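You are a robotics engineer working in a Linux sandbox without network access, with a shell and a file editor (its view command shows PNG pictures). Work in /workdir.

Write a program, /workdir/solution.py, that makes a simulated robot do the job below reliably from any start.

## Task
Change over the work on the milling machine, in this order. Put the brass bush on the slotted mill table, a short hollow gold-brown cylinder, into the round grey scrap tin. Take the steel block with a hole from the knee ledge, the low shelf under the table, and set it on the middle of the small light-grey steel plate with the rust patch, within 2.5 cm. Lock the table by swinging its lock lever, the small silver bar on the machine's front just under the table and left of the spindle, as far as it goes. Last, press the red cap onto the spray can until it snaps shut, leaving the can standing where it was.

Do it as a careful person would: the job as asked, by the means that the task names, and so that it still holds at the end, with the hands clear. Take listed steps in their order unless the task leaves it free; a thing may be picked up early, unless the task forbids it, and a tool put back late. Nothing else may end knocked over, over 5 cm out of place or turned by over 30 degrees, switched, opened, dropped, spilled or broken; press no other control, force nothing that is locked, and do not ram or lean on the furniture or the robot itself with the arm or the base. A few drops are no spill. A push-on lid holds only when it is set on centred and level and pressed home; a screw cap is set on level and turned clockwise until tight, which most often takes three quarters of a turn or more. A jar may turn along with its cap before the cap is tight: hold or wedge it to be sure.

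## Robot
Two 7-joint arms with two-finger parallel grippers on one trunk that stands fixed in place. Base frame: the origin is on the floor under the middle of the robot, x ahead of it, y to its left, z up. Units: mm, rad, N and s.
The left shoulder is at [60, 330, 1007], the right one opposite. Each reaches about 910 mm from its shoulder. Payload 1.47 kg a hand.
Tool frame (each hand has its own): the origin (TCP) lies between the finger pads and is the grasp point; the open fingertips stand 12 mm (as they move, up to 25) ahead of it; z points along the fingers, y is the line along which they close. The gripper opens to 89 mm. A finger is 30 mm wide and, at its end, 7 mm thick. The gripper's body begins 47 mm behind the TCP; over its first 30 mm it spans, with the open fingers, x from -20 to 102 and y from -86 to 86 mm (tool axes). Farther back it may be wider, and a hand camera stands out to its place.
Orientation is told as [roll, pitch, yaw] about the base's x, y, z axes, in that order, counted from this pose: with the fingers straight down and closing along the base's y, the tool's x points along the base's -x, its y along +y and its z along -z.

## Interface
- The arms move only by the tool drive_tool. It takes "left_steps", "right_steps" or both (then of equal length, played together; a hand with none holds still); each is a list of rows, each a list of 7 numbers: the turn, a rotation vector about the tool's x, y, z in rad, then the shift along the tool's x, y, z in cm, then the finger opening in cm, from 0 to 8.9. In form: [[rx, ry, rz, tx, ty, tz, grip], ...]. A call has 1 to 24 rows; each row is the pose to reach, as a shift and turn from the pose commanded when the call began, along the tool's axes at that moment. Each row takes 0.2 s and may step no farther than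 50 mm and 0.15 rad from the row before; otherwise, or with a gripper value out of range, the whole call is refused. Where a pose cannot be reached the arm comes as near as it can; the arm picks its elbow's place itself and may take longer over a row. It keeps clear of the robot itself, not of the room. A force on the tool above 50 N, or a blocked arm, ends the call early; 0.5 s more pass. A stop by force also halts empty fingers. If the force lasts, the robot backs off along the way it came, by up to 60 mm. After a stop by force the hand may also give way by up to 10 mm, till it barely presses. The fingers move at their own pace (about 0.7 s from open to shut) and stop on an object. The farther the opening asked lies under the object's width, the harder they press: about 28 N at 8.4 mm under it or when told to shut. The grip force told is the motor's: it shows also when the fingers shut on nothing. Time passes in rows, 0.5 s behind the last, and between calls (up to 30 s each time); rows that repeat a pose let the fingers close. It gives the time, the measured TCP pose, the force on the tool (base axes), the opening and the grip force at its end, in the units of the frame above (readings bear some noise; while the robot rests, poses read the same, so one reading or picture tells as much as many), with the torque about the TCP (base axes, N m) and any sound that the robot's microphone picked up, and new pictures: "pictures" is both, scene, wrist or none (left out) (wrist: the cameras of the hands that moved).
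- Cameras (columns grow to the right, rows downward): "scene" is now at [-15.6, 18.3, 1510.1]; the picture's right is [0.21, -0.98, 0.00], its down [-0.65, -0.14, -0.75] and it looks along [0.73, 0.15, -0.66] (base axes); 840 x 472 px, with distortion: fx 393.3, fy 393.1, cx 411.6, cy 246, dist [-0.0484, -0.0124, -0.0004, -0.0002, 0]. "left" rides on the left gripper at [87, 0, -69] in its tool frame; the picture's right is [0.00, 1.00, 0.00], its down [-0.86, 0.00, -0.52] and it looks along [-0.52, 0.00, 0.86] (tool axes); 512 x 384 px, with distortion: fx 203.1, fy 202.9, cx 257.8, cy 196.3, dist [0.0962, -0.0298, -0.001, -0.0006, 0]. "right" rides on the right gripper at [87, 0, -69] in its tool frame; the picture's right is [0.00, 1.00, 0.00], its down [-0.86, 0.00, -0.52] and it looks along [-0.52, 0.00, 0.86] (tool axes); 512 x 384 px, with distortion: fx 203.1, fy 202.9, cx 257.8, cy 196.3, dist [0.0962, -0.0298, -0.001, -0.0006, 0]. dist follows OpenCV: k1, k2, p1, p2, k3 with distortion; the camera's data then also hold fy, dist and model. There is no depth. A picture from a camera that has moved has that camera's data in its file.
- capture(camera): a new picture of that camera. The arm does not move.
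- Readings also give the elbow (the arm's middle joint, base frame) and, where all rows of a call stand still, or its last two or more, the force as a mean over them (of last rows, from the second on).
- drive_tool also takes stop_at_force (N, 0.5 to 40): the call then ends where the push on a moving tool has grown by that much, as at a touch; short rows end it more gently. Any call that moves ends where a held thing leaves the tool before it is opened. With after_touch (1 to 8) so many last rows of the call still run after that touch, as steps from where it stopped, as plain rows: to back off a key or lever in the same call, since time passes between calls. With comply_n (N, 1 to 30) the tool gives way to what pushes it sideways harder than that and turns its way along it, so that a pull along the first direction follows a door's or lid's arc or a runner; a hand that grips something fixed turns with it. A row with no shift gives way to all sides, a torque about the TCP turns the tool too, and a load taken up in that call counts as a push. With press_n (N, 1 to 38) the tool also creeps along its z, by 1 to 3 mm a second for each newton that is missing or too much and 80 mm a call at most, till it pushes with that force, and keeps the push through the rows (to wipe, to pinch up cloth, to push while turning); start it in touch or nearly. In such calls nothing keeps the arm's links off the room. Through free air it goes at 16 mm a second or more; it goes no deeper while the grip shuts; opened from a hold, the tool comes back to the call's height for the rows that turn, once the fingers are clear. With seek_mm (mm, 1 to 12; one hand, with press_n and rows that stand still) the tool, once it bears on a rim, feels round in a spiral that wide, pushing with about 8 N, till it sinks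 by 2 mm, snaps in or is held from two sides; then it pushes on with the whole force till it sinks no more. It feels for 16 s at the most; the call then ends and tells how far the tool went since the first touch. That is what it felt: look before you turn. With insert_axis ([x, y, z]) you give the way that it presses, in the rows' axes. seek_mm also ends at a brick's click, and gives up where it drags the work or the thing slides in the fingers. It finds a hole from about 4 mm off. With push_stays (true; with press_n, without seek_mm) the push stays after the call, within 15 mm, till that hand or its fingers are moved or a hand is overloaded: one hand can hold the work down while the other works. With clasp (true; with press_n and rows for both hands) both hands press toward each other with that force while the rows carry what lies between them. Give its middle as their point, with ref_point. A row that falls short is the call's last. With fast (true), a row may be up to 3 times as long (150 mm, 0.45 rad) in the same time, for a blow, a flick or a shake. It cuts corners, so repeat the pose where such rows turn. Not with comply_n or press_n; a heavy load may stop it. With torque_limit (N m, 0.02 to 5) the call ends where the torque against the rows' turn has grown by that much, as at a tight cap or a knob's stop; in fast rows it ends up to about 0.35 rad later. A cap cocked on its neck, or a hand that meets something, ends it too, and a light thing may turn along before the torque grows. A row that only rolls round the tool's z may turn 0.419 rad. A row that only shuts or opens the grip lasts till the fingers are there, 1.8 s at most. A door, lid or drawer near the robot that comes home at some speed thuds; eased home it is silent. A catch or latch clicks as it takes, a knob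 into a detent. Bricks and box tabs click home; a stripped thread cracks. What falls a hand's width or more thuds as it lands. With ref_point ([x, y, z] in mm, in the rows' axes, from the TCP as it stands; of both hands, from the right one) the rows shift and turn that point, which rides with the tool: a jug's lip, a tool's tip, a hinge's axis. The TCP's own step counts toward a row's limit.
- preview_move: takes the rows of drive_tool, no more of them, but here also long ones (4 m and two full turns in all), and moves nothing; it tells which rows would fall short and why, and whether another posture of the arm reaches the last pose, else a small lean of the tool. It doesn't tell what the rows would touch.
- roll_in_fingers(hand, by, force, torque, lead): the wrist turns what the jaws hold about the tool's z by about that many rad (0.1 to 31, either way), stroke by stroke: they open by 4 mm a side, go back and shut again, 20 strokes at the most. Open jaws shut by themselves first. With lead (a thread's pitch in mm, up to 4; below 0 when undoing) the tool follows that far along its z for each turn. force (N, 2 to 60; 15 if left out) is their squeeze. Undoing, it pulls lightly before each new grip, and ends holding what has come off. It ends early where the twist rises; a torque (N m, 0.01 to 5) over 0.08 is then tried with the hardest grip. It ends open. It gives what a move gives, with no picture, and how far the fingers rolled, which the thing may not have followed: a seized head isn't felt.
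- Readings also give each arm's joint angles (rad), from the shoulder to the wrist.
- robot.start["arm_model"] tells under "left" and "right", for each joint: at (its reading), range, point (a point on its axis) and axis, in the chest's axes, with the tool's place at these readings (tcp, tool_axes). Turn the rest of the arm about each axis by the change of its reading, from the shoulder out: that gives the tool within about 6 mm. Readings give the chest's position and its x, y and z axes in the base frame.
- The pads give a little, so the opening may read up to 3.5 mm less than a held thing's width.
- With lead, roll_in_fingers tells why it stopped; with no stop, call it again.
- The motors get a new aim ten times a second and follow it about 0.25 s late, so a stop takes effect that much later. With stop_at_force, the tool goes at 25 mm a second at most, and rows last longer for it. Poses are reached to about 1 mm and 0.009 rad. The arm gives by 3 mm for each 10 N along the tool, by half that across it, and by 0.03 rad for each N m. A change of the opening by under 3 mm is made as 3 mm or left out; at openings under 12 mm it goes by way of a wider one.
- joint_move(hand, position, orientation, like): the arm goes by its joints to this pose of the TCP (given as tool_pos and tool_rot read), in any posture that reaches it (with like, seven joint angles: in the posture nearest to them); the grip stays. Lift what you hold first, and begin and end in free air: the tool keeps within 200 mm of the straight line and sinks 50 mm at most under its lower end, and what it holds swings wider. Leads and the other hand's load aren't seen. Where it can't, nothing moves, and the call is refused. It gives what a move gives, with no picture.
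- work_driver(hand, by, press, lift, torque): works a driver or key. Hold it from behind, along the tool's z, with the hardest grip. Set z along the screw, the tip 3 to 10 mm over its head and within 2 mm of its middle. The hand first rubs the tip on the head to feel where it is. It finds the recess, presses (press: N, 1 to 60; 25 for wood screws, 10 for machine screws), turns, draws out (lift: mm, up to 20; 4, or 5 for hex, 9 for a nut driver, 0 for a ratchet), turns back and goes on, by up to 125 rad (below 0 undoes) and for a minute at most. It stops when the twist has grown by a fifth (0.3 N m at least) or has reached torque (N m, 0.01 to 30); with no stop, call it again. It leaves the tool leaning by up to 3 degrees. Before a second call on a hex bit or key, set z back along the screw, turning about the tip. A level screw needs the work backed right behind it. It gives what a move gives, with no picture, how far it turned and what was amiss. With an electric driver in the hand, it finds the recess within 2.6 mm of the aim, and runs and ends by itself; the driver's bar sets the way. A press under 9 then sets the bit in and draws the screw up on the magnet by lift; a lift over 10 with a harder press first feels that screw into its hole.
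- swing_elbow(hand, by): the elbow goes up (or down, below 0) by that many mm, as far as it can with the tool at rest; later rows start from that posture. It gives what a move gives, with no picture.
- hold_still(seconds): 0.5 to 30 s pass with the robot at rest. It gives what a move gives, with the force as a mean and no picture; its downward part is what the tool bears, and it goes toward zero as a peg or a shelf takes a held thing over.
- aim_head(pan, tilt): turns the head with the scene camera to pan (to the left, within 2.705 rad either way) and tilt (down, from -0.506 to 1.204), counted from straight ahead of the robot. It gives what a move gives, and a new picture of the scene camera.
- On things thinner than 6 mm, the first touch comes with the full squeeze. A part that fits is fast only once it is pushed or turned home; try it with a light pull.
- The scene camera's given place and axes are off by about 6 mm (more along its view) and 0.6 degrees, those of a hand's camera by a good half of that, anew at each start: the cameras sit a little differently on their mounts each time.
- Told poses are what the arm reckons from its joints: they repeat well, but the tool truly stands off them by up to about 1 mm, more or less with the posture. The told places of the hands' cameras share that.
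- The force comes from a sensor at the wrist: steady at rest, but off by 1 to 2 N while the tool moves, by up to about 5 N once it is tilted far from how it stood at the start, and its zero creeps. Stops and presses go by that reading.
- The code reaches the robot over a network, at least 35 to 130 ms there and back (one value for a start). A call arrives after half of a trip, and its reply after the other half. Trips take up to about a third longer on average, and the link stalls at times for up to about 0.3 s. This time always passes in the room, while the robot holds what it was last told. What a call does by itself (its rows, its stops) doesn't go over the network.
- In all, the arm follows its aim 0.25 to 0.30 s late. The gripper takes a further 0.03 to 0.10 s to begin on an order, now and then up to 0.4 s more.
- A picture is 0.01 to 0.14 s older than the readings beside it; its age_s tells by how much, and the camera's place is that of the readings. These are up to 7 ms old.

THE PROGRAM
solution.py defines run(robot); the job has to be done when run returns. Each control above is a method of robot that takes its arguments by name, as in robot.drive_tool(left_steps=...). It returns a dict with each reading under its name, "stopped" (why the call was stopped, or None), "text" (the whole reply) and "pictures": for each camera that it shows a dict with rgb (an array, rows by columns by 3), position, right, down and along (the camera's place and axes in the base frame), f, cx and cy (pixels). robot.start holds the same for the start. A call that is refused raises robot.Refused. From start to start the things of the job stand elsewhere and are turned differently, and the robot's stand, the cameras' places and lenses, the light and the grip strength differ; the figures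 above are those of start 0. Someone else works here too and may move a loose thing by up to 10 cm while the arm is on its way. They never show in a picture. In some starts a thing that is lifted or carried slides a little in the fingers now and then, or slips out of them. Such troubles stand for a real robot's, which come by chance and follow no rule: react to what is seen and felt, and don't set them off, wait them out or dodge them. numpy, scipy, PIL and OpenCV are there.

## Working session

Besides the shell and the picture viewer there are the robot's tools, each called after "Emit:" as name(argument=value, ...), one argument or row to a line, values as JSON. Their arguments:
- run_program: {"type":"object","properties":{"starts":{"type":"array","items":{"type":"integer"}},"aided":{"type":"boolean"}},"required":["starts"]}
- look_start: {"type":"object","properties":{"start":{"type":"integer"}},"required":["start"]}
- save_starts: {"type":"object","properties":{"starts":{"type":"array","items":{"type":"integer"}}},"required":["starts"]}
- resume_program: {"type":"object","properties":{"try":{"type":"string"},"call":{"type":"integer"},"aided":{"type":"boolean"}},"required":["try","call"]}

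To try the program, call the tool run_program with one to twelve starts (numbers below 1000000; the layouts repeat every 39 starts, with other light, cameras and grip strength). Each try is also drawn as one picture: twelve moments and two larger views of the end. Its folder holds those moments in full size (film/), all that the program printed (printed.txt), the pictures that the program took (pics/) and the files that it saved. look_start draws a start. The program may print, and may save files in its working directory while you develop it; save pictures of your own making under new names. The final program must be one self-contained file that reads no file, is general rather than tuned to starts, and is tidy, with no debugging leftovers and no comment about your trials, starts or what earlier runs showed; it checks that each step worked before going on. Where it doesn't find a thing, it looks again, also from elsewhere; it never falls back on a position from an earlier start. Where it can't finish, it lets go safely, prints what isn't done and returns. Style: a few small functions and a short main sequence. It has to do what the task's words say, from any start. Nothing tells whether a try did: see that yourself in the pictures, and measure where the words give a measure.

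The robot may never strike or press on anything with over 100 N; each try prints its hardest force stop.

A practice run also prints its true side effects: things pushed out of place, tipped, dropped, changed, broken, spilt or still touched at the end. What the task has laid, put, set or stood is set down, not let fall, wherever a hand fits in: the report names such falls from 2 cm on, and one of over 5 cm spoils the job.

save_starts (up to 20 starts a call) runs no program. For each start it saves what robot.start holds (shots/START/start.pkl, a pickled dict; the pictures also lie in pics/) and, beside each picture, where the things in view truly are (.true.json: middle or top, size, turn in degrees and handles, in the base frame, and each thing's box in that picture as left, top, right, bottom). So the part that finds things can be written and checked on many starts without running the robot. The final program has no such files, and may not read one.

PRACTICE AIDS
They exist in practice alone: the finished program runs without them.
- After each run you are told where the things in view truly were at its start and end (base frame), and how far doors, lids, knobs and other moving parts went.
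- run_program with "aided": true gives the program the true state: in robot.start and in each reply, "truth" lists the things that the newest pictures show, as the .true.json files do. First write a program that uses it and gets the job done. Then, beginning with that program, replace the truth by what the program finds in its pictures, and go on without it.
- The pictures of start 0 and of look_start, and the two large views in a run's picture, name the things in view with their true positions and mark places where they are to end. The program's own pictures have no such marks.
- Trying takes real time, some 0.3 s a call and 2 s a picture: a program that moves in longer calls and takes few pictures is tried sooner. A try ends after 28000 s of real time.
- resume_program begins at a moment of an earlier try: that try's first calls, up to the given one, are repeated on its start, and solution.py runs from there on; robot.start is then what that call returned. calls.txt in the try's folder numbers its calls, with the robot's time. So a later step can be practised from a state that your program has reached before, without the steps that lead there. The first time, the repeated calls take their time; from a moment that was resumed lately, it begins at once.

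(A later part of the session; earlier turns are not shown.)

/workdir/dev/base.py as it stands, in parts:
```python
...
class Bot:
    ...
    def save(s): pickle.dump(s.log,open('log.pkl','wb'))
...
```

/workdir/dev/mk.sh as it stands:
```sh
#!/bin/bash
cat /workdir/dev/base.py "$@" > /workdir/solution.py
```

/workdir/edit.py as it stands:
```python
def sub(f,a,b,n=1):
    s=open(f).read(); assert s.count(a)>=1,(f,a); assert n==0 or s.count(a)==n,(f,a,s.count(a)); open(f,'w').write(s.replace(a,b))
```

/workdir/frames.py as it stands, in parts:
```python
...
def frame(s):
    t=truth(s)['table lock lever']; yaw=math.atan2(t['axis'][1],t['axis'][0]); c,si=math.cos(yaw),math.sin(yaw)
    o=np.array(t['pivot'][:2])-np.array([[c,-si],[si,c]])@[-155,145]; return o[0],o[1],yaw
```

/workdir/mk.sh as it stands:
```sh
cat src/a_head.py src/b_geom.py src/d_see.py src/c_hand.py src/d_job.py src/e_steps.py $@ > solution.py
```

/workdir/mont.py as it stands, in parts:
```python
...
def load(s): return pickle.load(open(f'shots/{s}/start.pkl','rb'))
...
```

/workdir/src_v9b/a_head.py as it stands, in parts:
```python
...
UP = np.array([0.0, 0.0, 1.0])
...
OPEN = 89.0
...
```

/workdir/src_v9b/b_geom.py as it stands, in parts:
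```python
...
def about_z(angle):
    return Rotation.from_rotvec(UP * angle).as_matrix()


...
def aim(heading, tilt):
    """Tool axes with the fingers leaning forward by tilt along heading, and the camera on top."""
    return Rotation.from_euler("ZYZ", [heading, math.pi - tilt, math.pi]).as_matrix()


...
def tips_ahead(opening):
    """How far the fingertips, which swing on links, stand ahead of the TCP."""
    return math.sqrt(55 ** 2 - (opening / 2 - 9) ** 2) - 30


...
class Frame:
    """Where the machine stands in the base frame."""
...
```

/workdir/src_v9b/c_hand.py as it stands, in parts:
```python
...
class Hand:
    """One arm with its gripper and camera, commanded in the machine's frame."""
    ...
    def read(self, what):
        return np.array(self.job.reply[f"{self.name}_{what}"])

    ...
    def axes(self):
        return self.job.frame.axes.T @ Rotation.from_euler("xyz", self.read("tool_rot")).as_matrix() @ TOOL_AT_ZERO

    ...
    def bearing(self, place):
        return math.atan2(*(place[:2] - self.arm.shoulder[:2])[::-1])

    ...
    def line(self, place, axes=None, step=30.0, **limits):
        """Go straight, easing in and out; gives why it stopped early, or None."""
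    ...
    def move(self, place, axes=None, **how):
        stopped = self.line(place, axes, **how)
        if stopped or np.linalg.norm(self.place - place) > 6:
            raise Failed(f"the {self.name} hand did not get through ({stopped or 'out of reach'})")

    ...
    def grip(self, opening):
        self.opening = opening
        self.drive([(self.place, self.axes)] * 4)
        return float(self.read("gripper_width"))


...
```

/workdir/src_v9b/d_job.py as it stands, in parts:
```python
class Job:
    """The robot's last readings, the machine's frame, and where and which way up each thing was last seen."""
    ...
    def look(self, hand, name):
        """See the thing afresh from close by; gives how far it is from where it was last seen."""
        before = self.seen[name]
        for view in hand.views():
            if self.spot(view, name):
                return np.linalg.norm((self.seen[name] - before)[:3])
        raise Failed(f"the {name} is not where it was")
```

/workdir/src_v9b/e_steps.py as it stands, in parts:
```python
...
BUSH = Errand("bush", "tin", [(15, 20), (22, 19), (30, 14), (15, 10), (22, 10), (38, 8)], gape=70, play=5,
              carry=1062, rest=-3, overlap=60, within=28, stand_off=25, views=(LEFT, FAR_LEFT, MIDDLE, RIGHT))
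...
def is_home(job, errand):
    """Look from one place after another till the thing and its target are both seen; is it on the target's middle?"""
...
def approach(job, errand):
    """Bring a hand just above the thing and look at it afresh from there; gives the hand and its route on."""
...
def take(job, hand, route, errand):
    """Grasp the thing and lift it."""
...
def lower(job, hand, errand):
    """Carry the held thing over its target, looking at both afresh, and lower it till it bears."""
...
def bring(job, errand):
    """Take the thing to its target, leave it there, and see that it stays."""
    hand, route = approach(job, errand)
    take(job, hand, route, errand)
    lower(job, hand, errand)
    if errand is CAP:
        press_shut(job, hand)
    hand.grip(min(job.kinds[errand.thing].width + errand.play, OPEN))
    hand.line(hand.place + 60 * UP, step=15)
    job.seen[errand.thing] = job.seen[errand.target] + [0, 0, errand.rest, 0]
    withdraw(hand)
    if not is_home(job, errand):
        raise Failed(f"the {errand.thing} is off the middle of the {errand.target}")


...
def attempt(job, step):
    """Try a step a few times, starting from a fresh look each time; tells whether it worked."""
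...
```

View /workdir/runs/075_start787/film.png

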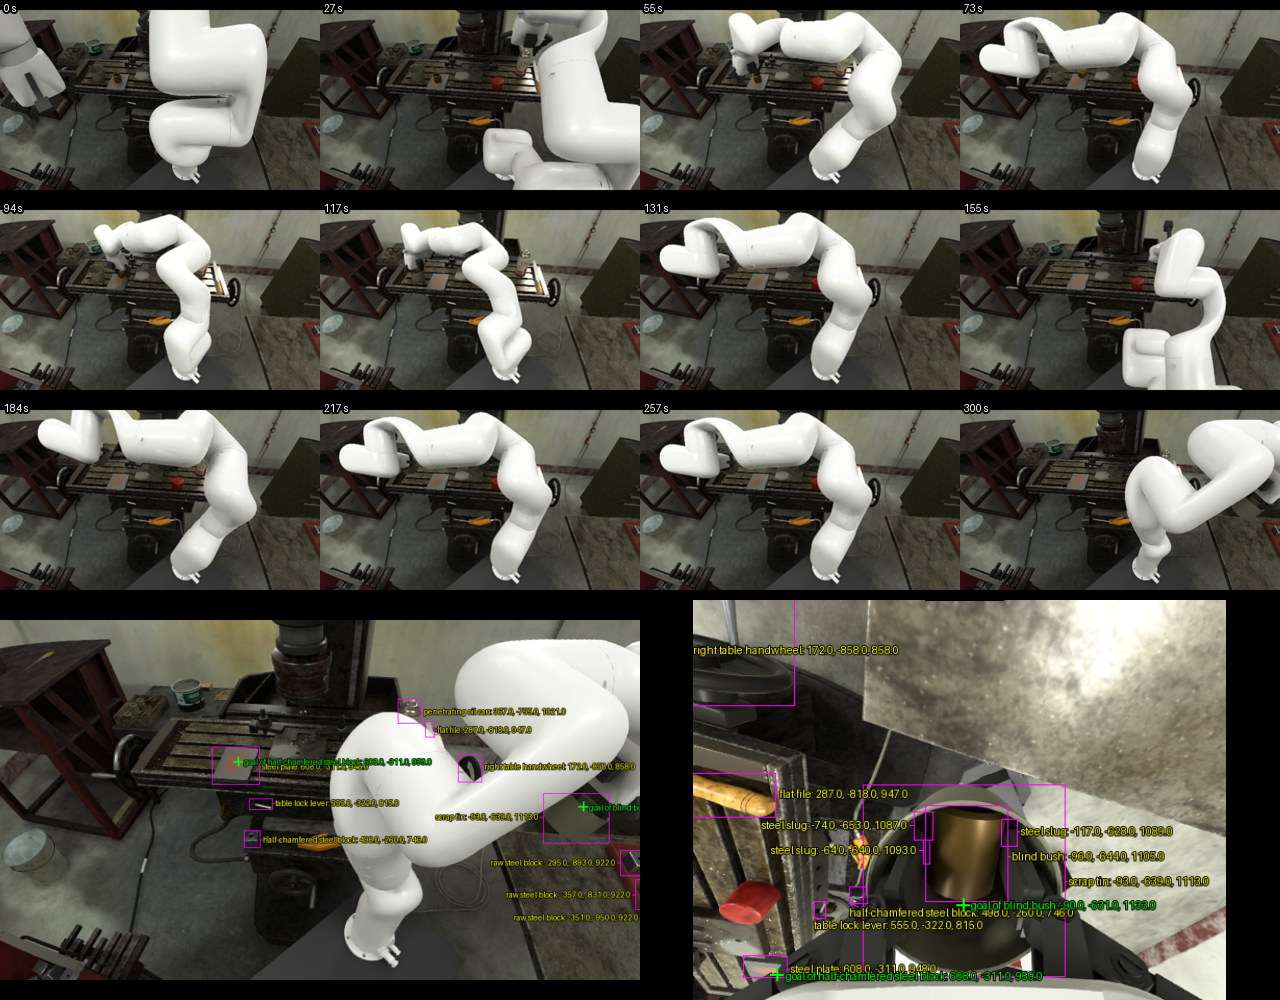

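```bash
cd /workdir && ls runs/075_start787 runs/075_start787/pics | head -60; sed -n 1,60p runs/075_start787/calls.txt | cut -c1-260
```

```text
runs/075_start787:
calls.txt
film
film.png
pics
printed.txt
solution.py

runs/075_start787/pics:
000_left.json
000_left.png
000_right.json
000_right.png
000_scene.json
000_scene.png
001_left.json
001_left.png
002_right.json
002_right.png
012_right.json
012_right.png
024_right.json
024_right.png
032_right.json
032_right.png
044_right.json
044_right.png
052_right.json
052_right.png
060_right.json
060_right.png
063_right.json
063_right.png
064_right.json
064_right.png
077_right.json
077_right.png
081_right.json
081_right.png
088_right.json
088_right.png
093_right.json
093_right.png
104_right.json
104_right.png
108_right.json
108_right.png
114_right.json
114_right.png
119_right.json
119_right.png
130_right.json
130_right.png
134_right.json
134_right.png
140_right.json
140_right.png
145_right.json
145_right.png
155_right.json
1 1.7 s capture
2 1.9 s capture
3 8.8 s joint_move
4 10.9 s joint_move
5 13.0 s drive_tool
6 16.6 s joint_move
7 17.8 s joint_move
8 20.0 s drive_tool
9 21.5 s drive_tool
10 21.6 s capture
11 27.2 s drive_tool
12 29.2 s drive_tool
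13 30.9 s joint_move
14 32.4 s joint_move
15 33.8 s joint_move
16 36.7 s joint_move
17 37.5 s drive_tool
18 39.0 s drive_tool
19 39.1 s capture
20 54.5 s joint_move
21 55.4 s drive_tool
22 57.0 s drive_tool
23 58.9 s drive_tool
24 59.9 s drive_tool
25 60.0 s capture
26 61.6 s drive_tool
27 64.6 s drive_tool
28 66.4 s drive_tool
29 67.4 s drive_tool
30 68.8 s drive_tool
31 69.7 s drive_tool
32 72.8 s joint_move
33 73.6 s drive_tool
34 75.6 s drive_tool
35 75.8 s capture
36 83.4 s joint_move
37 84.2 s drive_tool
38 85.9 s drive_tool
39 88.3 s drive_tool
40 89.3 s drive_tool
41 89.4 s capture
42 91.3 s drive_tool
43 94.4 s drive_tool
44 96.3 s drive_tool
45 97.3 s drive_tool
46 98.6 s drive_tool
47 99.4 s drive_tool
48 99.5 s capture
49 103.8 s drive_tool
50 103.9 s capture
51 104.2 s capture
52 105.5 s drive_tool
53 110.3 s drive_tool
54 116.6 s drive_tool
55 118.6 s drive_tool
56 119.7 s drive_tool
57 122.7 s joint_move
58 123.5 s drive_tool
59 130.8 s drive_tool
60 130.9 s capture
```

```bash
cd /workdir && python - <<'E'
from PIL import Image
import glob
d='runs/075_start787/pics/'
n=['032','044','052','060','063','064','077','081']
im=Image.new('RGB',(512*3,384*3))
for i,k in enumerate(n): im.paste(Image.open(d+k+'_right.png'),(512*(i%3),384*(i//3)))
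im.save('v/a.png')
E
ls runs/075_start787/film; grep -n "def find_held" -A22 src/d_see.py; grep -n "KINDS = " -B25 -A40 src/d_see.py | head -120
```

```text
00_0s.png
01_27s.png
02_55s.png
03_73s.png
04_94s.png
05_117s.png
06_131s.png
07_155s.png
08_184s.png
09_217s.png
10_257s.png
11_300s.png
164:def find_held(view, kind, hand):
165-    """Where the top of the thing is between the fingers, which may squash a round one, and how well it fits there."""
166-    places = hand.place + grid(np.arange(-24, 25, 2), 0, np.arange(-18, 35, 2)) @ hand.axes.T
167-    turns = math.atan2(hand.axes[0, 1], -hand.axes[1, 1]) + np.arange(0, kind.period or 0.1, math.pi / 2)
168-    poses = np.vstack([np.insert(places, 3, turn, axis=1) for turn in turns])
169-    if not kind.period:
170-        squash = [1, min(1, hand.read("gripper_width") / kind.width), 1]
171-        kind = replace(kind, period=math.pi, lines=[line * squash for line in kind.lines])
172-    return best_pose(lambda poses: kind.fit(view, poses), poses, (2, 2, 2, 0))
173-
174-
175-def holds_brass(view, tin):
176-    """Whether brass shows through the tin's mouth, however the bush lies in there."""
177-    mouth = np.vstack([ring(radius, 0, radius)[:, 0] for radius in range(4, 40, 4)])
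178-    return view.tint_fit(tin[:3] + mouth, BRASS) > 0.08
179-
180-
181-def top_is_up(view, pose):
182-    """Whether the block's upper face is speckled, as only its top is, with chips."""
183-    rings = np.array([ring(radius, 0, 36)[:, 0] for radius in range(10, 16)])
184-    light = view.read(view.light, view.pixels(pose[:3] + rings))
185-    return np.nanstd(np.diff(light, 2)) > 0.11
186-
85-    faces: list     # (strokes, tint) that have to show; the first does not depend on the turn
86-    barrel: float = 0  # the radius of a round thing that lies on its side
87-
88-    def placed(self, view, poses, points):
89-        """The points for each pose; a round thing is turned about its axis to face the camera."""
90-        centres = poses[:, :3] - UP * self.barrel
91-        x, y, z = (view.eye - centres).T
92-        turn = poses[:, 3] if self.period else np.arctan2(y, x)
93-        roll = np.arctan2(x * np.cos(turn) + y * np.sin(turn), z) * bool(self.barrel)
94-        axes = np.float32(Rotation.from_euler("zy", np.stack([-turn, -roll], 1)).as_matrix())
95-        placed = np.float32(points.reshape(-1, 3) + UP * self.barrel) @ axes + np.float32(centres[:, None])
96-        return placed.reshape(len(poses), *points.shape)
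97-
98-    def tint_fits(self, view, poses):
99-        return (view.tint_fit(self.placed(view, poses, points[:, 0]), tint) for points, tint in self.faces)
100-
101-    def fit(self, view, poses):
102-        edges = [view.edge_fit(self.placed(view, poses, line)) for line in self.lines]
103-        return gmean(np.maximum(edges, 0.01)) * gmean(np.array(list(self.tint_fits(view, poses))) + 0.05)
104-
105-
106-BRASS, RUST, RED = (0.23, 0.11, 0.52, 0.28), (0.26, 0.2, 0.2, 0.18), (1, 0.5, 0.11, 0.2)
107-STEEL, OLIVE, CREAM = (-0.01, 0.07, -0.04, 0.08), (0.014, 0.045, 0.148, 0.045), (0.04, 0.07, 0.09, 0.09)
108-ON_TABLE, ON_PLATE, ON_CAN = ((-170, 110, -400, 450, z) for z in (TABLE_Z, TABLE_Z + 16, TABLE_Z + 130))
109-ON_LEDGE = (-277, -150, -168, 164, LEDGE_Z)
110:KINDS = {
111-    "cap": Kind(66, 46, 0, 0.18, [ON_TABLE, ON_CAN], [np.vstack([ring(31, 3, 32), ring(33, 46, 12, 1.3)])],
112-                [(np.vstack([ring(27, 1, 8), ring(32, 15, 6, 1.2), ring(32, 38, 6, 1.2)]), RED)]),
113-    "can": Kind(66, 161, 0, 0.14, [ON_TABLE],
114-                [np.vstack([ring(8, 2, 10), ring(13, 10, 8), ring(16, 12, 8), ring(32, 34, 32),
115-                            mirrored(strokes((4, 32, -40), (4, 32, -150), count=8), 1)])],
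116-                [(np.vstack([ring(3, 0, 4), ring(22, 24, 8)]), CREAM), (ring(32.5, 155, 8, 0.9), RED)]),
117-    "bush": Kind(42, 45, 0, 0.28, [ON_TABLE, ON_PLATE], [ring(21, 2), ring(13.8, 1)], [(ring(17, 0, 12), BRASS)]),
118-    "tin": Kind(86, 60, 0, 0.34, [ON_TABLE], [ring(42, 0, 48)],
119-                [(np.vstack([ring(37, 0, 16), ring(38, 25, 12)]), OLIVE)]),
120-    "plate": Kind(140, 16, math.pi, 0.32, [ON_TABLE], sides(70, 50, 12),
121-                  [(np.vstack([ring(12, 0, 3), ring(24, 0, 12) * [1.5, 1, 1]]), RUST),
122-                   (np.vstack(sides(65, 45, 6)), STEEL)]),
123-    "block": Kind(42, 36, math.pi / 2, 0.37, [ON_LEDGE, ON_TABLE, ON_PLATE], [*sides(20, 20, 8), ring(5.8, 2, 16)],
124-                  [(ring(16, 0, 12), STEEL)]),
125-}
126-# How a thing may lie after it has slipped from the fingers: upside down, or on its side.
127-TUMBLED = {"bush": [
128-    Kind(42, 45, 0, 0.3, [ON_TABLE, ON_PLATE], [np.vstack([ring(21, 0), ring(21, 44, 6, 1.2)])],
129-         [(np.vstack([ring(17, 0, 10), ring(7, 0, 4)]), BRASS)]),
130-    Kind(45, 42, math.pi, 0.3, [ON_TABLE, ON_PLATE],
131-         [mirrored(strokes((21, -20, -21), (21, 20, -21), count=12), 0),
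132-          mirrored(ring(21, 0, 12, 1.4)[..., [1, 2, 0]] + (0, 22, -21), 1)], [(ring(16, 3, 12), BRASS)], barrel=21),
133-], "block": [
134-    Kind(42, 42, math.pi, 0.37, [ON_LEDGE, (-170, -20, 100, 450, TABLE_Z + 16)],
135-         [side for pair in sides(18, 21, 8) for side in np.split(pair, 2)], [(ring(13, 0, 12), STEEL)]),
136-]}
137-
138-
139-def grid(*axes):
140-    return np.stack(np.meshgrid(*axes), -1).reshape(-1, len(axes))
141-
142-
143-def best_pose(fit, poses, steps):
144-    """The best fitting pose and its fit: the best of the given poses are improved in ever finer steps."""
145-    nudges = np.unique(grid(*[(-step, 0, step) for step in steps]), axis=0)
146-    for share, keep in ((0.6, 60), (0.4, 20), (0.25, 6), (0.15, 3), (0.1, 1), (0, 1)):
147-        fits = np.concatenate([fit(part) for part in np.array_split(poses, 1 + len(poses) // 4000)])
148-        poses = (poses[np.argsort(-fits)[:keep], None] + share * nudges).reshape(-1, len(steps))
149-    return poses[0], fits.max()
150-
```

View /workdir/v/a.png

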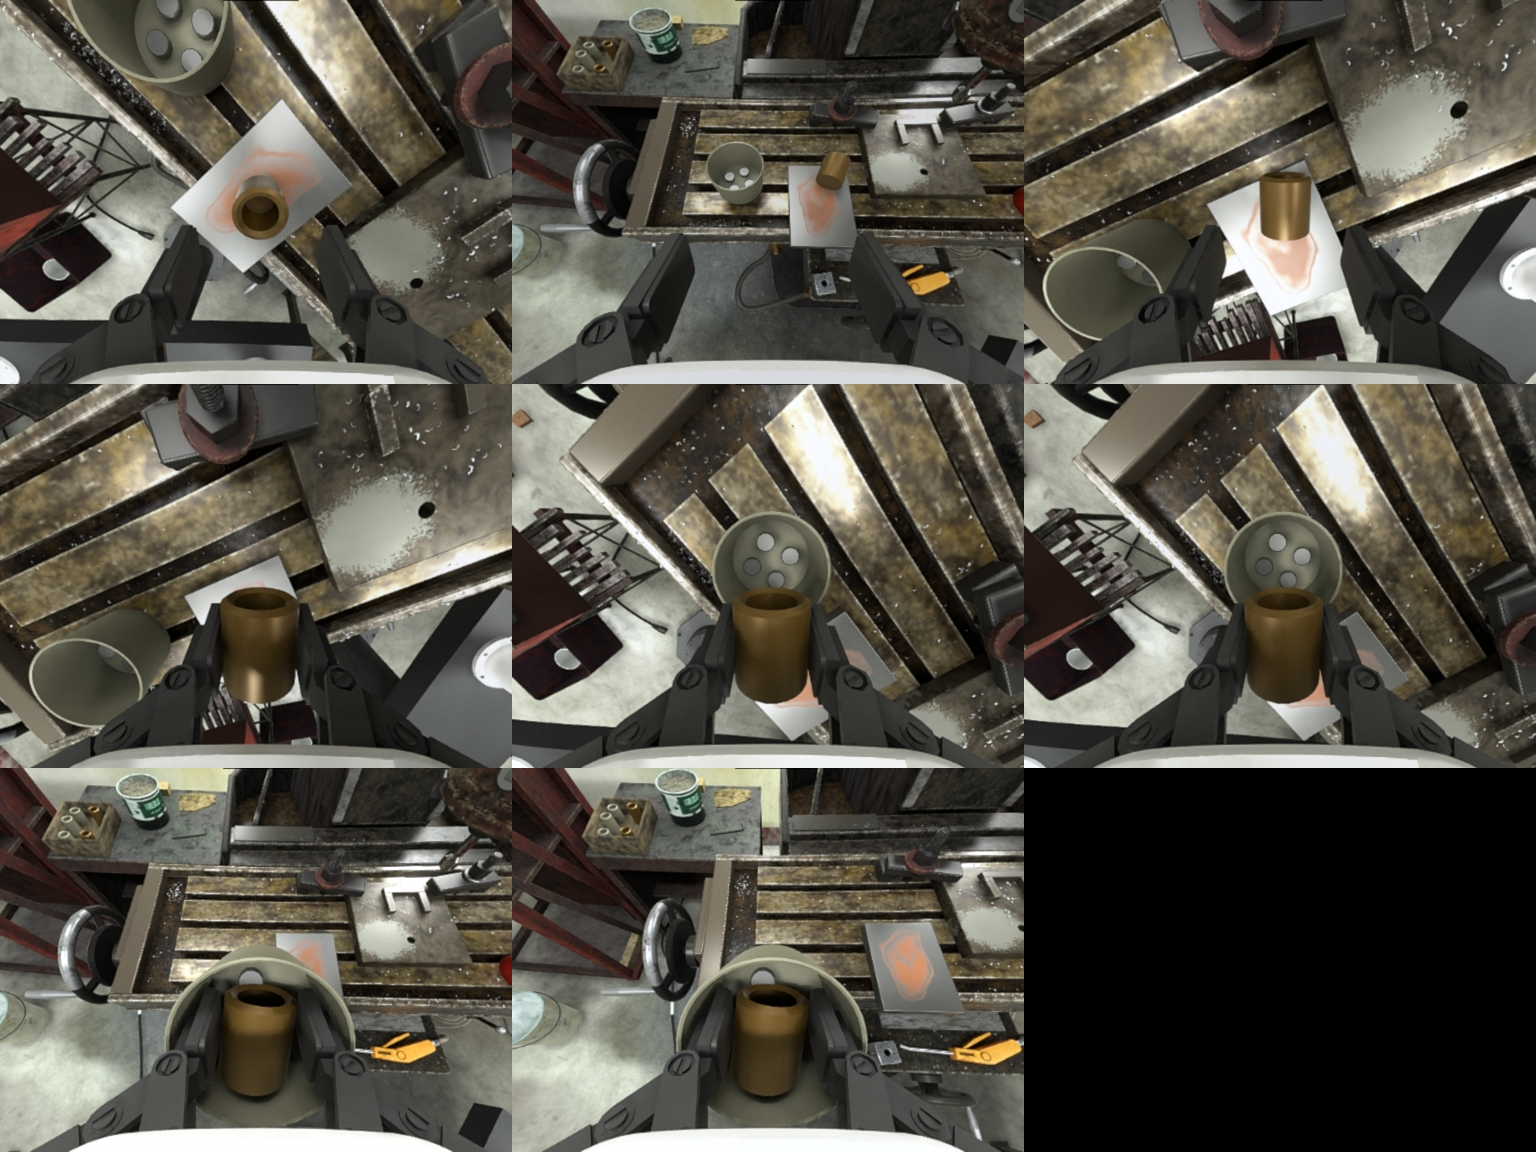

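```bash
cd /workdir && cat dev/r479.py; cat > dev/wedge.py <<'E'


np.set_printoptions(suppress=True, linewidth=200, precision=1)
def run(robot):
    job=Job(robot)
    attempt(job,find_work); is_home(job,BUSH)
    hand, route = approach(job, BUSH)
    take(job, hand, route, BUSH)
    print('held',hand.read('gripper_width'),hand.force, 'tilt',math.degrees(math.acos(-hand.axes[2,2])))
    lower(job, hand, BUSH)
    tip=lambda:(hand.place+tips_ahead(hand.read('gripper_width'))*hand.axes[:,2]-job.seen['tin'][:3])
    print('down',tip(),hand.force)
    for o in (44,47,50,53,56,59,62):
        w=hand.grip(o); print(o,w,hand.read('finger_force'),hand.force,tip())
    hand.grip(44); hand.line(hand.place+60*UP); print(hand.force)
E
sh mk.sh dev/wedge.py
```

```text
np.set_printoptions(suppress=True, linewidth=200, precision=2)
_hop=Hand.hop
def hop(self,joints):
    j0=self.read('joint angles')
    try: r=_hop(self,joints)
    except Exception as e:
        print('HOP',self.name,j0,joints,str(e)[:100]); raise
    if abs(self.read('joint angles')-joints).max()>0.1: print('OFF',self.name,j0,joints,self.read('joint angles'))
    return r
Hand.hop=hop
import pickle
class Proxy:
    def __init__(s,robot,start): s._r=robot; s.start=start
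    def __getattr__(s,k): return getattr(s._r,k)
def run(robot):
    job=Job(Proxy(robot,pickle.load(open('/workdir/shots/479/start.pkl','rb')))); job.reply=robot.start
    job.frame=Frame(*pickle.load(open('/workdir/v/cache_062_start479.pkl','rb'))[1]); job.touched={'bush','block'}
    job.hands[1].parked=True; job.hands[0].opening=0
    print([attempt(job,s) for s in (set_block,)]); print(job.seen['block'])
```

Emit:
run_program(
  starts=[780,783],
)

```text
start 780: the program ran to its end; ended at 107 s after 42 calls; force stops 0; side effects: none; picture: runs/076_start780/film.png
truly, at the start (base frame, mm): blind bush middle [665.0, 235.0, 978.0], turned -90.0 degrees; scrap tin middle [684.0, 383.0, 970.0], turned -37.0 degrees; half-chamfered steel block middle [509.0, 170.0, 746.0], turned -115.0 degrees; steel plate middle [665.0, 235.0, 948.0], turned -90.0 degrees; table lock lever middle [570.0, 165.0, 815.0], turned to 0.0 degrees (shut 0.0, open 70.0); penetrating oil can middle [745.0, -270.0, 1021.0], turned -165.0 degrees; mains switch middle [558.0, -25.0, 1422.0], turned to 90.0 degrees (shut 0.0, open 90.0); speed dial middle [558.0, -25.0, 1475.0], turned to 0.0 degrees (shut -50.0, open 50.0); quill lock lever middle [693.0, -98.0, 1332.0], turned to 0.0 degrees (shut 0.0, open 80.0); lid middle [605.0, -130.0, 963.0], turned -90.0 degrees; quill middle [725.0, 30.0, 1292.0], slid to -0.0 (shut 0.0, open 60.0)
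truly, at the end (base frame, mm): blind bush middle [682.0, 382.0, 974.0], turned -74.0 degrees; scrap tin middle [683.0, 382.0, 970.0], turned -36.0 degrees; half-chamfered steel block middle [509.0, 170.0, 746.0], turned -115.0 degrees; steel plate middle [665.0, 235.0, 948.0], turned -90.0 degrees; table lock lever middle [570.0, 165.0, 815.0], turned to 0.1 degrees (shut 0.0, open 70.0); penetrating oil can middle [745.0, -270.0, 1021.0], turned -165.0 degrees; steel slug middle [668.0, 393.0, 948.0], turned -36.0 degrees; steel slug middle [672.0, 367.0, 948.0], turned -36.0 degrees; steel slug middle [694.0, 397.0, 948.0], turned -36.0 degrees; steel slug middle [698.0, 371.0, 948.0], turned -36.0 degrees; left table handwheel middle [658.0, 585.0, 873.0], turned to 0.0 degrees (shut 0.0, open 360.0); mill table middle [699.0, 54.0, 911.0], slid to 0.0 (shut -60.0, open 60.0); green tray middle [50.0, -920.0, 914.0], turned -89.0 degrees; spindle middle [725.0, 30.0, 1168.0], turned to 0.0 degrees (shut 0.0, open 360.0); quill middle [725.0, 30.0, 1292.0], slid to -0.0 (shut 0.0, open 60.0); saddle middle [715.0, 25.0, 806.0], slid to 0.0 (shut -20.0, open 40.0)
truly, parts that move: table lock lever turns from 0 (shut) to 70 (open) degrees: 0 at the start, 0 to 0.1 on the way, 0.1 at the end; mains switch turns from 0 (shut) to 90 (open) degrees: 90 at the start, 90 to 90 on the way, 90 at the end; speed dial turns from -50 (shut) to 50 (open) degrees: 0 at the start, 0 to 0 on the way, 0 at the end; quill lock lever turns from 0 (shut) to 80 (open) degrees: 0 at the start, 0 to 0 on the way, 0 at the end; quill slides from 0 (shut) to 60 (open) mm: -0 at the start, -0 to -0 on the way, -0 at the end; spindle turns from 0 (shut) to 360 (open) degrees: 0 at the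 start, 0 to 0 on the way, 0 at the end; feed lever turns from 0 (shut) to 66 (open) degrees: -0 at the start, -0 to -0 on the way, -0 at the end; saddle lock lever turns from 0 (shut) to 70 (open) degrees: 0 at the start, 0 to 0 on the way, 0 at the end
held 41.6 [ 0.4 -0.2 -3.4] tilt 15.126085791453738
down [  2.5   1.8 -33.9] [ 0.4 -0.4 -2.1]
44 43.9 0.0 [0.8 0.  0.7] [  2.6   1.9 -32.8]
47 43.9 0.0 [ 0.4 -0.1  0. ] [  2.6   1.9 -32.9]
50 44.9 0.0 [ 0.6 -0.3 -0.2] [  2.7   2.  -32.8]
53 44.9 0.2 [ 2.   0.  -0.3] [  2.    1.9 -32.8]
56 44.9 0.1 [ 0.5 -0.4 -0.5] [  2.1   1.9 -32.8]
59 44.9 0.1 [ 0.4 -0.3 -0.5] [  2.1   1.9 -32.8]
62 45.2 0.0 [ 0.2 -0.4 -0.5] [  2.2   1.9 -32.8]
[ 0.5 -0.5 -0.6]

start 783: the program ran to its end; ended at 109 s after 44 calls; force stops 0; side effects: none; picture: runs/076_start783/film.png
truly, at the start (base frame, mm): blind bush middle [615.0, 296.0, 978.0], turned -90.0 degrees; scrap tin middle [595.0, 444.0, 970.0], turned -90.0 degrees; half-chamfered steel block middle [476.0, 221.0, 746.0], turned 58.0 degrees; steel plate middle [615.0, 296.0, 948.0], turned -90.0 degrees; table lock lever middle [520.0, 215.0, 815.0], turned to 0.0 degrees (shut 0.0, open 70.0); penetrating oil can middle [661.0, -236.0, 1021.0], turned -113.0 degrees; mains switch middle [508.0, 25.0, 1422.0], turned to 90.0 degrees (shut 0.0, open 90.0); quill lock lever middle [643.0, -48.0, 1332.0], turned to 0.0 degrees (shut 0.0, open 80.0); lid middle [555.0, -80.0, 963.0], turned -90.0 degrees; spindle middle [675.0, 80.0, 1168.0], turned to 0.0 degrees (shut 0.0, open 360.0); quill middle [675.0, 80.0, 1292.0], slid to -0.0 (shut 0.0, open 60.0); saddle lock lever middle [513.0, -122.0, 805.0], turned to 0.0 degrees (shut 0.0, open 70.0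); flat file middle [681.0, -326.0, 947.0], turned -94.0 degrees; mill table middle [649.0, 104.0, 911.0], slid to 0.0 (shut -60.0, open 60.0)
truly, at the end (base frame, mm): blind bush middle [594.0, 447.0, 974.0], turned -66.0 degrees; scrap tin middle [593.0, 446.0, 970.0], turned -90.0 degrees; half-chamfered steel block middle [476.0, 221.0, 746.0], turned 58.0 degrees; steel plate middle [615.0, 296.0, 948.0], turned -90.0 degrees; table lock lever middle [520.0, 215.0, 815.0], turned to 0.1 degrees (shut 0.0, open 70.0); penetrating oil can middle [661.0, -236.0, 1021.0], turned -113.0 degrees; steel slug middle [574.0, 446.0, 948.0], turned -91.0 degrees; steel slug middle [593.0, 427.0, 948.0], turned -90.0 degrees; steel slug middle [594.0, 465.0, 948.0], turned -91.0 degrees; steel slug middle [612.0, 446.0, 948.0], turned -90.0 degrees; raw steel block middle [235.0, -790.0, 922.0], turned -98.0 degrees; left table handwheel middle [608.0, 635.0, 873.0], turned to 0.0 degrees (shut 0.0, open 360.0); red tray middle [280.0, -870.0, 914.0], turned -91.0 degrees; green tray middle [0.0, -870.0, 914.0], turned -89.0 degrees; mill table middle [649.0, 104.0, 911.0], slid to 0.0 (shut -60.0, open 60.0); spindle middle [675.0, 80.0, 1168.0], turned to 0.0 degrees (shut 0.0, open 360.0)
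truly, parts that move: table lock lever turns from 0 (shut) to 70 (open) degrees: 0 at the start, 0 to 0.1 on the way, 0.1 at the end; mains switch turns from 0 (shut) to 90 (open) degrees: 90 at the start, 90 to 90 on the way, 90 at the end; quill lock lever turns from 0 (shut) to 80 (open) degrees: 0 at the start, 0 to 0 on the way, 0 at the end; spindle turns from 0 (shut) to 360 (open) degrees: 0 at the start, 0 to 0 on the way, 0 at the end; quill slides from 0 (shut) to 60 (open) mm: -0 at the start, -0 to -0 on the way, -0 at the end; saddle lock lever turns from 0 (shut) to 70 (open) degrees: 0 at the start, 0 to 0 on the way, 0 at the end; mill table slides from -60 (shut) to 60 (open) mm: 0 at the start, 0 to 0 on the way, 0 at the end; right table handwheel turns from 0 (shut) to 360 (open) degrees: 0 at the start, 0 to 0 on the way, 0 at the end
held 41.2 [ 0.1  0.2 -2.8] tilt 15.306454199954553
down [  3.6   1.5 -34.9] [ 0.1 -0.4 -1.7]
44 43.7 0.0 [ 0.5 -0.4  0.6] [  3.3   1.4 -34.5]
47 45.3 0.0 [ 0.5 -1.9  0.1] [  3.4   0.8 -34.3]
50 45.3 0.1 [0.1 0.1 0.1] [  3.3   1.3 -34.3]
53 45.3 0.1 [ 0.3 -0.1  0.1] [  3.4   1.4 -34.3]
56 45.6 0.0 [0.3 0.3 0. ] [  3.4   1.4 -34.3]
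59 45.6 0.0 [ 0.5  0.  -0.1] [  3.5   1.4 -34.3]
62 45.6 0.1 [ 0.2 -0.1  0. ] [  3.1   1.3 -34.3]
[ 0.1 -0.2 -0.2]
```

```bash
cd /workdir && cat > dev/wedge.py <<'E'


np.set_printoptions(suppress=True, linewidth=200, precision=1)
def run(robot):
    job=Job(robot)
    attempt(job,find_work); is_home(job,BUSH)
    hand, route = approach(job, BUSH)
    hand.grip(42)
    for tilt,fwd in ((15,3),(15,7),(22,4),(22,9),(6,2)):
        T=job.seen['tin'][:3]; b=hand.bearing(T); axes=aim(b,math.radians(tilt)); f=about_z(b)[:,0]
        at=lambda d:T+fwd*f-d*UP-tips_ahead(42)*axes[:,2]
        hand.move(at(-45)-25*f,axes); job.look(hand,'tin'); T=job.seen['tin'][:3]
        out=[]
        for d in (20,25,29,33,37,41):
            hand.grip(38); hand.line(at(d),axes,stop_at_force=5); out.append(hand.grip(66))
        hand.grip(38); hand.line(at(-45)); print(tilt,fwd,out)
E
sh mk.sh dev/wedge.py
```

```text
(no output)
```

Emit:
run_program(
  starts=[780],
)

```text
start 780: the program ran to its end; ended at 315 s after 133 calls; force stops 0; side effects: none; picture: runs/077_start780/film.png
truly, at the start (base frame, mm): blind bush middle [665.0, 235.0, 978.0], turned -90.0 degrees; scrap tin middle [684.0, 383.0, 970.0], turned -37.0 degrees; half-chamfered steel block middle [509.0, 170.0, 746.0], turned -115.0 degrees; steel plate middle [665.0, 235.0, 948.0], turned -90.0 degrees; table lock lever middle [570.0, 165.0, 815.0], turned to 0.0 degrees (shut 0.0, open 70.0); penetrating oil can middle [745.0, -270.0, 1021.0], turned -165.0 degrees; mains switch middle [558.0, -25.0, 1422.0], turned to 90.0 degrees (shut 0.0, open 90.0); speed dial middle [558.0, -25.0, 1475.0], turned to 0.0 degrees (shut -50.0, open 50.0); quill lock lever middle [693.0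, -98.0, 1332.0], turned to 0.0 degrees (shut 0.0, open 80.0); lid middle [605.0, -130.0, 963.0], turned -90.0 degrees; quill middle [725.0, 30.0, 1292.0], slid to -0.0 (shut 0.0, open 60.0)
truly, at the end (base frame, mm): blind bush middle [665.0, 235.0, 978.0], turned -90.0 degrees; scrap tin middle [667.0, 383.0, 970.0], turned -43.0 degrees; half-chamfered steel block middle [509.0, 170.0, 746.0], turned -115.0 degrees; steel plate middle [665.0, 235.0, 948.0], turned -90.0 degrees; table lock lever middle [570.0, 165.0, 815.0], turned to 0.2 degrees (shut 0.0, open 70.0); penetrating oil can middle [745.0, -270.0, 1021.0], turned -165.0 degrees; steel slug middle [677.0, 393.0, 948.0], turned -45.0 degrees; steel slug middle [677.0, 365.0, 948.0], turned -44.0 degrees; steel slug middle [648.0, 389.0, 948.0], turned -42.0 degrees; steel slug middle [648.0, 364.0, 948.0], turned -42.0 degrees; left table handwheel middle [658.0, 585.0, 873.0], turned to 0.0 degrees (shut 0.0, open 360.0); green tray middle [50.0, -920.0, 914.0], turned -89.0 degrees; mill table middle [699.0, 54.0, 911.0], slid to 0.0 (shut -60.0, open 60.0); spindle middle [725.0, 30.0, 1168.0], turned to 0.0 degrees (shut 0.0, open 360.0); quill middle [725.0, 30.0, 1292.0], slid to -0.0 (shut 0.0, open 60.0); saddle middle [715.0, 25.0, 806.0], slid to 0.0 (shut -20.0, open 40.0)
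truly, parts that move: table lock lever turns from 0 (shut) to 70 (open) degrees: 0 at the start, 0 to 0.2 on the way, 0.2 at the end; mains switch turns from 0 (shut) to 90 (open) degrees: 90 at the start, 90 to 90 on the way, 90 at the end; speed dial turns from -50 (shut) to 50 (open) degrees: 0 at the start, 0 to 0 on the way, 0 at the end; quill lock lever turns from 0 (shut) to 80 (open) degrees: 0 at the start, 0 to 0 on the way, 0 at the end; quill slides from 0 (shut) to 60 (open) mm: -0 at the start, -0 to -0 on the way, -0 at the end; spindle turns from 0 (shut) to 360 (open) degrees: 0 at the start, 0 to 0 on the way, 0 at the end; feed lever turns from 0 (shut) to 66 (open) degrees: -0 at the start, -0 to -0 on the way, -0 at the end; saddle lock lever turns from 0 (shut) to 70 (open) degrees: 0 at the start, 0 to 0 on the way, 0 at the end
15 3 [65.7, 65.3, 51.6, 49.7, 50.1, 40.4]
15 7 [66.4, 63.6, 52.0, 50.1, 49.7, 40.0]
22 4 [65.7, 63.6, 49.1, 48.8, 49.7, 38.7]
22 9 [64.7, 62.8, 50.4, 49.7, 38.0, 39.6]
6 2 [66.0, 65.7, 59.5, 50.8, 50.4, 50.4]
```

```bash
cd /workdir && grep -h -A1 "^BUSH = " final_v*.py; cat slips.py | head -30; grep -l "left the tool\|not in the fingers" runs/*/printed.txt | while read f; do echo $f $(grep -h "left the tool\|not in the fingers" $f | cut -d: -f1 | tr '\n' ' '); done
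```

```text
BUSH = Errand("bush", "tin", [(15, 20), (22, 19), (30, 14), (15, 10), (22, 10), (38, 8)], gape=70, play=5,
              carry=1062, rest=-3, overlap=60, within=28, stand_off=25, views=(LEFT, FAR_LEFT, MIDDLE, RIGHT))
--
BUSH = Errand("bush", "tin", [(15, 20), (22, 19), (30, 14), (15, 10), (22, 10), (38, 8)], gape=70, play=5,
              carry=1062, rest=-3, overlap=60, within=28, stand_off=25, views=(LEFT, FAR_LEFT, MIDDLE, RIGHT))
--
BUSH = Errand("bush", "tin", [(15, 20), (22, 19), (30, 14), (15, 10), (22, 10), (38, 8)], gape=70, play=5,
              carry=1062, rest=-3, overlap=60, within=28, stand_off=25, views=(LEFT, FAR_LEFT, MIDDLE, RIGHT))
--
BUSH = Errand("bush", "tin", [(15, 20), (22, 19), (30, 14), (15, 10), (22, 10), (38, 8)], gape=70, play=5,
              carry=1062, rest=-3, overlap=60, within=28, stand_off=25, views=(LEFT, FAR_LEFT, MIDDLE, RIGHT))
--
BUSH = Errand("bush", "tin", [(15, 20), (22, 19), (30, 14), (15, 10), (22, 10), (38, 8)], gape=70, play=5,
              carry=1062, rest=-3, overlap=60, within=28, stand_off=25, views=(LEFT, FAR_LEFT, MIDDLE, RIGHT))
--
BUSH = Errand("bush", "tin", [(15, 20), (22, 19), (30, 14), (15, 10), (22, 10), (38, 8)], gape=70, play=5,
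              carry=1062, rest=-3, overlap=60, within=28, stand_off=25, views=(LEFT, FAR_LEFT, MIDDLE, RIGHT))
import sys,pickle,math,numpy as np
exec(open('src/a_head.py').read()+open('src/b_geom.py').read())
from cases import NAMES
np.set_printoptions(suppress=True,precision=0,linewidth=170)
for a in sys.argv[1:]:
    run,n=a.split(':'); L=pickle.load(open('runs/'+run.replace('_','_start')+'/log.pkl','rb')); last=None; out=[]
    for i,e in enumerate(L):
        t=e['now'].get(NAMES[n])
        if t and e['frame']:
            p=Frame(*e['frame']).point(np.array(t['centre'],float))
            if last is None or np.linalg.norm(p-last)>6: out.append(f"{i}:{e['tag'].split()[0]}{p.round()} tilt {t.get('tilt')} z{t['foot_top_z']}")
            last=p
    print(a,' | '.join(out))
runs/016_start10/printed.txt set_block set_block
runs/016_start5/printed.txt set_block
runs/017_start10/printed.txt set_block
runs/017_start13/printed.txt set_block
runs/017_start5/printed.txt scrap_bush
runs/022_start10/printed.txt scrap_bush
runs/023_start105/printed.txt scrap_bush
runs/023_start108/printed.txt scrap_bush
runs/025_start4/printed.txt set_block
runs/026_start200/printed.txt scrap_bush
runs/026_start207/printed.txt scrap_bush
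runs/026_start209/printed.txt scrap_bush
runs/028_start213/printed.txt scrap_bush
runs/029_start232/printed.txt scrap_bush
runs/032_start334/printed.txt scrap_bush set_block
runs/036_start292/printed.txt set_block
runs/037_start241/printed.txt scrap_bush set_block set_block
runs/038_start400/printed.txt scrap_bush
runs/039_start419/printed.txt set_block
runs/043_start419/printed.txt set_block
runs/044_start419/printed.txt raise Failed(f"the {errand.thing} is not in the fingers as it was taken") <run_path>.Failed
runs/046_start400/printed.txt upset upset set_block
runs/046_start415/printed.txt set_block
runs/048_start441/printed.txt set_block
runs/057_start455/printed.txt scrap_bush
runs/057_start457/printed.txt scrap_bush
runs/061_start476/printed.txt set_block
runs/061_start477/printed.txt scrap_bush scrap_bush
runs/062_start479/printed.txt set_block
runs/062_start486/printed.txt set_block
runs/071_start479/printed.txt HOP left [ 0.1 -0.58 0.19 1.88 0.4 1.99 -0.07] [ 0.07 -0.35 0.1 2.07 0.2 1.04 -0.04] the left arm was stopped (stopped (left hand) set_block
runs/075_start787/printed.txt scrap_bush
```

```bash
cd /workdir && python - <<'E'
from edit import sub
sub('src/e_steps.py','[(15, 20), (22, 19), (30, 14), (15, 10), (22, 10), (38, 8)], gape=70, play=5,','[(15, 14), (22, 14), (30, 12), (15, 10), (22, 10), (38, 8)], gape=70, play=4,')
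sub('src/e_steps.py','hand.grip(min(job.kinds[errand.thing].width + errand.play, OPEN))','hand.grip(min(hand.read("gripper_width") + errand.play, OPEN))')
E
cat > dev/r787.py <<'E'


import pickle
np.set_printoptions(suppress=True, linewidth=200, precision=1)
class Proxy:
    def __init__(s,robot,start): s._r=robot; s.start=start
    def __getattr__(s,k): return getattr(s._r,k)
_grip=Hand.grip
def grip(hand,o):
    w=_grip(hand,o)
    if 'tin' in hand.job.seen: print('grip',round(float(o),1),w,hand.force,hand.place+tips_ahead(w)*hand.axes[:,2]-hand.job.seen['tin'][:3])
    return w
Hand.grip=grip
def run(robot):
    job=Job(Proxy(robot,pickle.load(open('/workdir/shots/787/start.pkl','rb')))); job.reply=robot.start
    job.frame=Frame(569,-527,-math.pi/4); job.touched={'bush'}
    job.hands[0].parked=True; job.hands[1].opening=0
    print([attempt(job,s) for s in (scrap_bush,)]); print(job.seen['bush'])
E
sh mk.sh dev/r787.py; ls shots | tr '\n' ' ' | cut -c1-600; python -c "
from frames import frame; print(frame(7))"
```

```text
0 1 10 11 12 13 14 15 16 17 18 19 2 20 21 22 23 24 241 25 26 27 28 29 3 30 31 32 33 34 35 36 37 38 39 4 419 449 457 479 486 488 5 6 7 8 9 
(np.float64(569.0710678118655), np.float64(-527.1320343559643), -0.7853981633974483)
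```

Emit:
save_starts(
  starts=[787],
)

```text
shots/787: start.pkl, pics/000_scene.true.json, pics/000_right.true.json, pics/000_left.true.json
```

Emit:
resume_program(
  try="075_start787",
  call=31,
)

```text
start 787: the program ran to its end; ended at 125 s after 29 calls; force stops 0; side effects: none; picture: runs/079_start787/film.png
truly, at the start (base frame, mm): blind bush middle [608.0, -311.0, 978.0], turned -135.0 degrees; scrap tin middle [733.0, -246.0, 970.0], turned -157.0 degrees; half-chamfered steel block middle [498.0, -260.0, 746.0], turned 143.0 degrees; steel plate middle [608.0, -311.0, 948.0], turned -135.0 degrees; table lock lever middle [555.0, -322.0, 815.0], turned to 0.0 degrees (shut 0.0, open 70.0); penetrating oil can middle [367.0, -755.0, 1021.0], turned 83.0 degrees; quill middle [569.0, -527.0, 1292.0], slid to -0.0 (shut 0.0, open 60.0); spindle middle [569.0, -527.0, 1168.0], turned to 0.0 degrees (shut 0.0, open 360.0); lid middle [371.0, -555.0, 963.0], turned -135.0 degrees
truly, at the end (base frame, mm): blind bush middle [734.0, -244.0, 973.0], turned -83.0 degrees; scrap tin middle [733.0, -247.0, 970.0], turned -157.0 degrees; half-chamfered steel block middle [498.0, -260.0, 746.0], turned 143.0 degrees; steel plate middle [608.0, -311.0, 948.0], turned -135.0 degrees; table lock lever middle [555.0, -322.0, 815.0], turned to 0.0 degrees (shut 0.0, open 70.0); spindle middle [569.0, -527.0, 1168.0], turned to 0.0 degrees (shut 0.0, open 360.0); quill middle [569.0, -527.0, 1292.0], slid to -0.0 (shut 0.0, open 60.0); mill table middle [568.0, -492.0, 911.0], slid to 0.0 (shut -60.0, open 60.0); left table handwheel middle [914.0, -86.0, 873.0], turned to 0.0 degrees (shut 0.0, open 360.0)
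truly, parts that move: table lock lever turns from 0 (shut) to 70 (open) degrees: 0 at the start, 0 to 0 on the way, 0 at the end; quill slides from 0 (shut) to 60 (open) mm: -0 at the start, -0 to -0 on the way, -0 at the end; spindle turns from 0 (shut) to 360 (open) degrees: 0 at the start, 0 to 0 on the way, 0 at the end; saddle lock lever turns from 0 (shut) to 70 (open) degrees: 0 at the start, 0 to 0 on the way, 0 at the end; mill table slides from -60 (shut) to 60 (open) mm: 0 at the start, 0 to 0 on the way, 0 at the end; orange air gun trigger turns from 0 (shut) to 14 (open) degrees: -0 at the start, -0 to -0 on the way, -0 at the end; left table handwheel turns from 0 (shut) to 360 (open) degrees: 0 at the start, 0 to 0 on the way, 0 at the end; saddle slides from -20 (shut) to 40 (open) mm: 0 at the start, 0 to 0 on the way, 0 at the end
grip 70.0 69.7 [0.1 0.1 0.2] [-149.3 -147.3   65. ]
grip 0.0 41.2 [ 0.1 -0.2  0.5] [  10.1 -155.4  -28.7]
grip 45.2 44.4 [-1.2  0.8  0.8] [  2.4   3.  -31.9]
grip 89.0 88.3 [0.1 0.1 0.2] [-148.7  -55.   142.8]
[True]
[-78.  314.6 997.    0. ]
```

```bash
cd /workdir && sh mk.sh && awk 'length>120' solution.py; python -m pyflakes solution.py 2>&1 | head; cp -r src src_v9c
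```

```text
python3.13: No module named pyflakes
```

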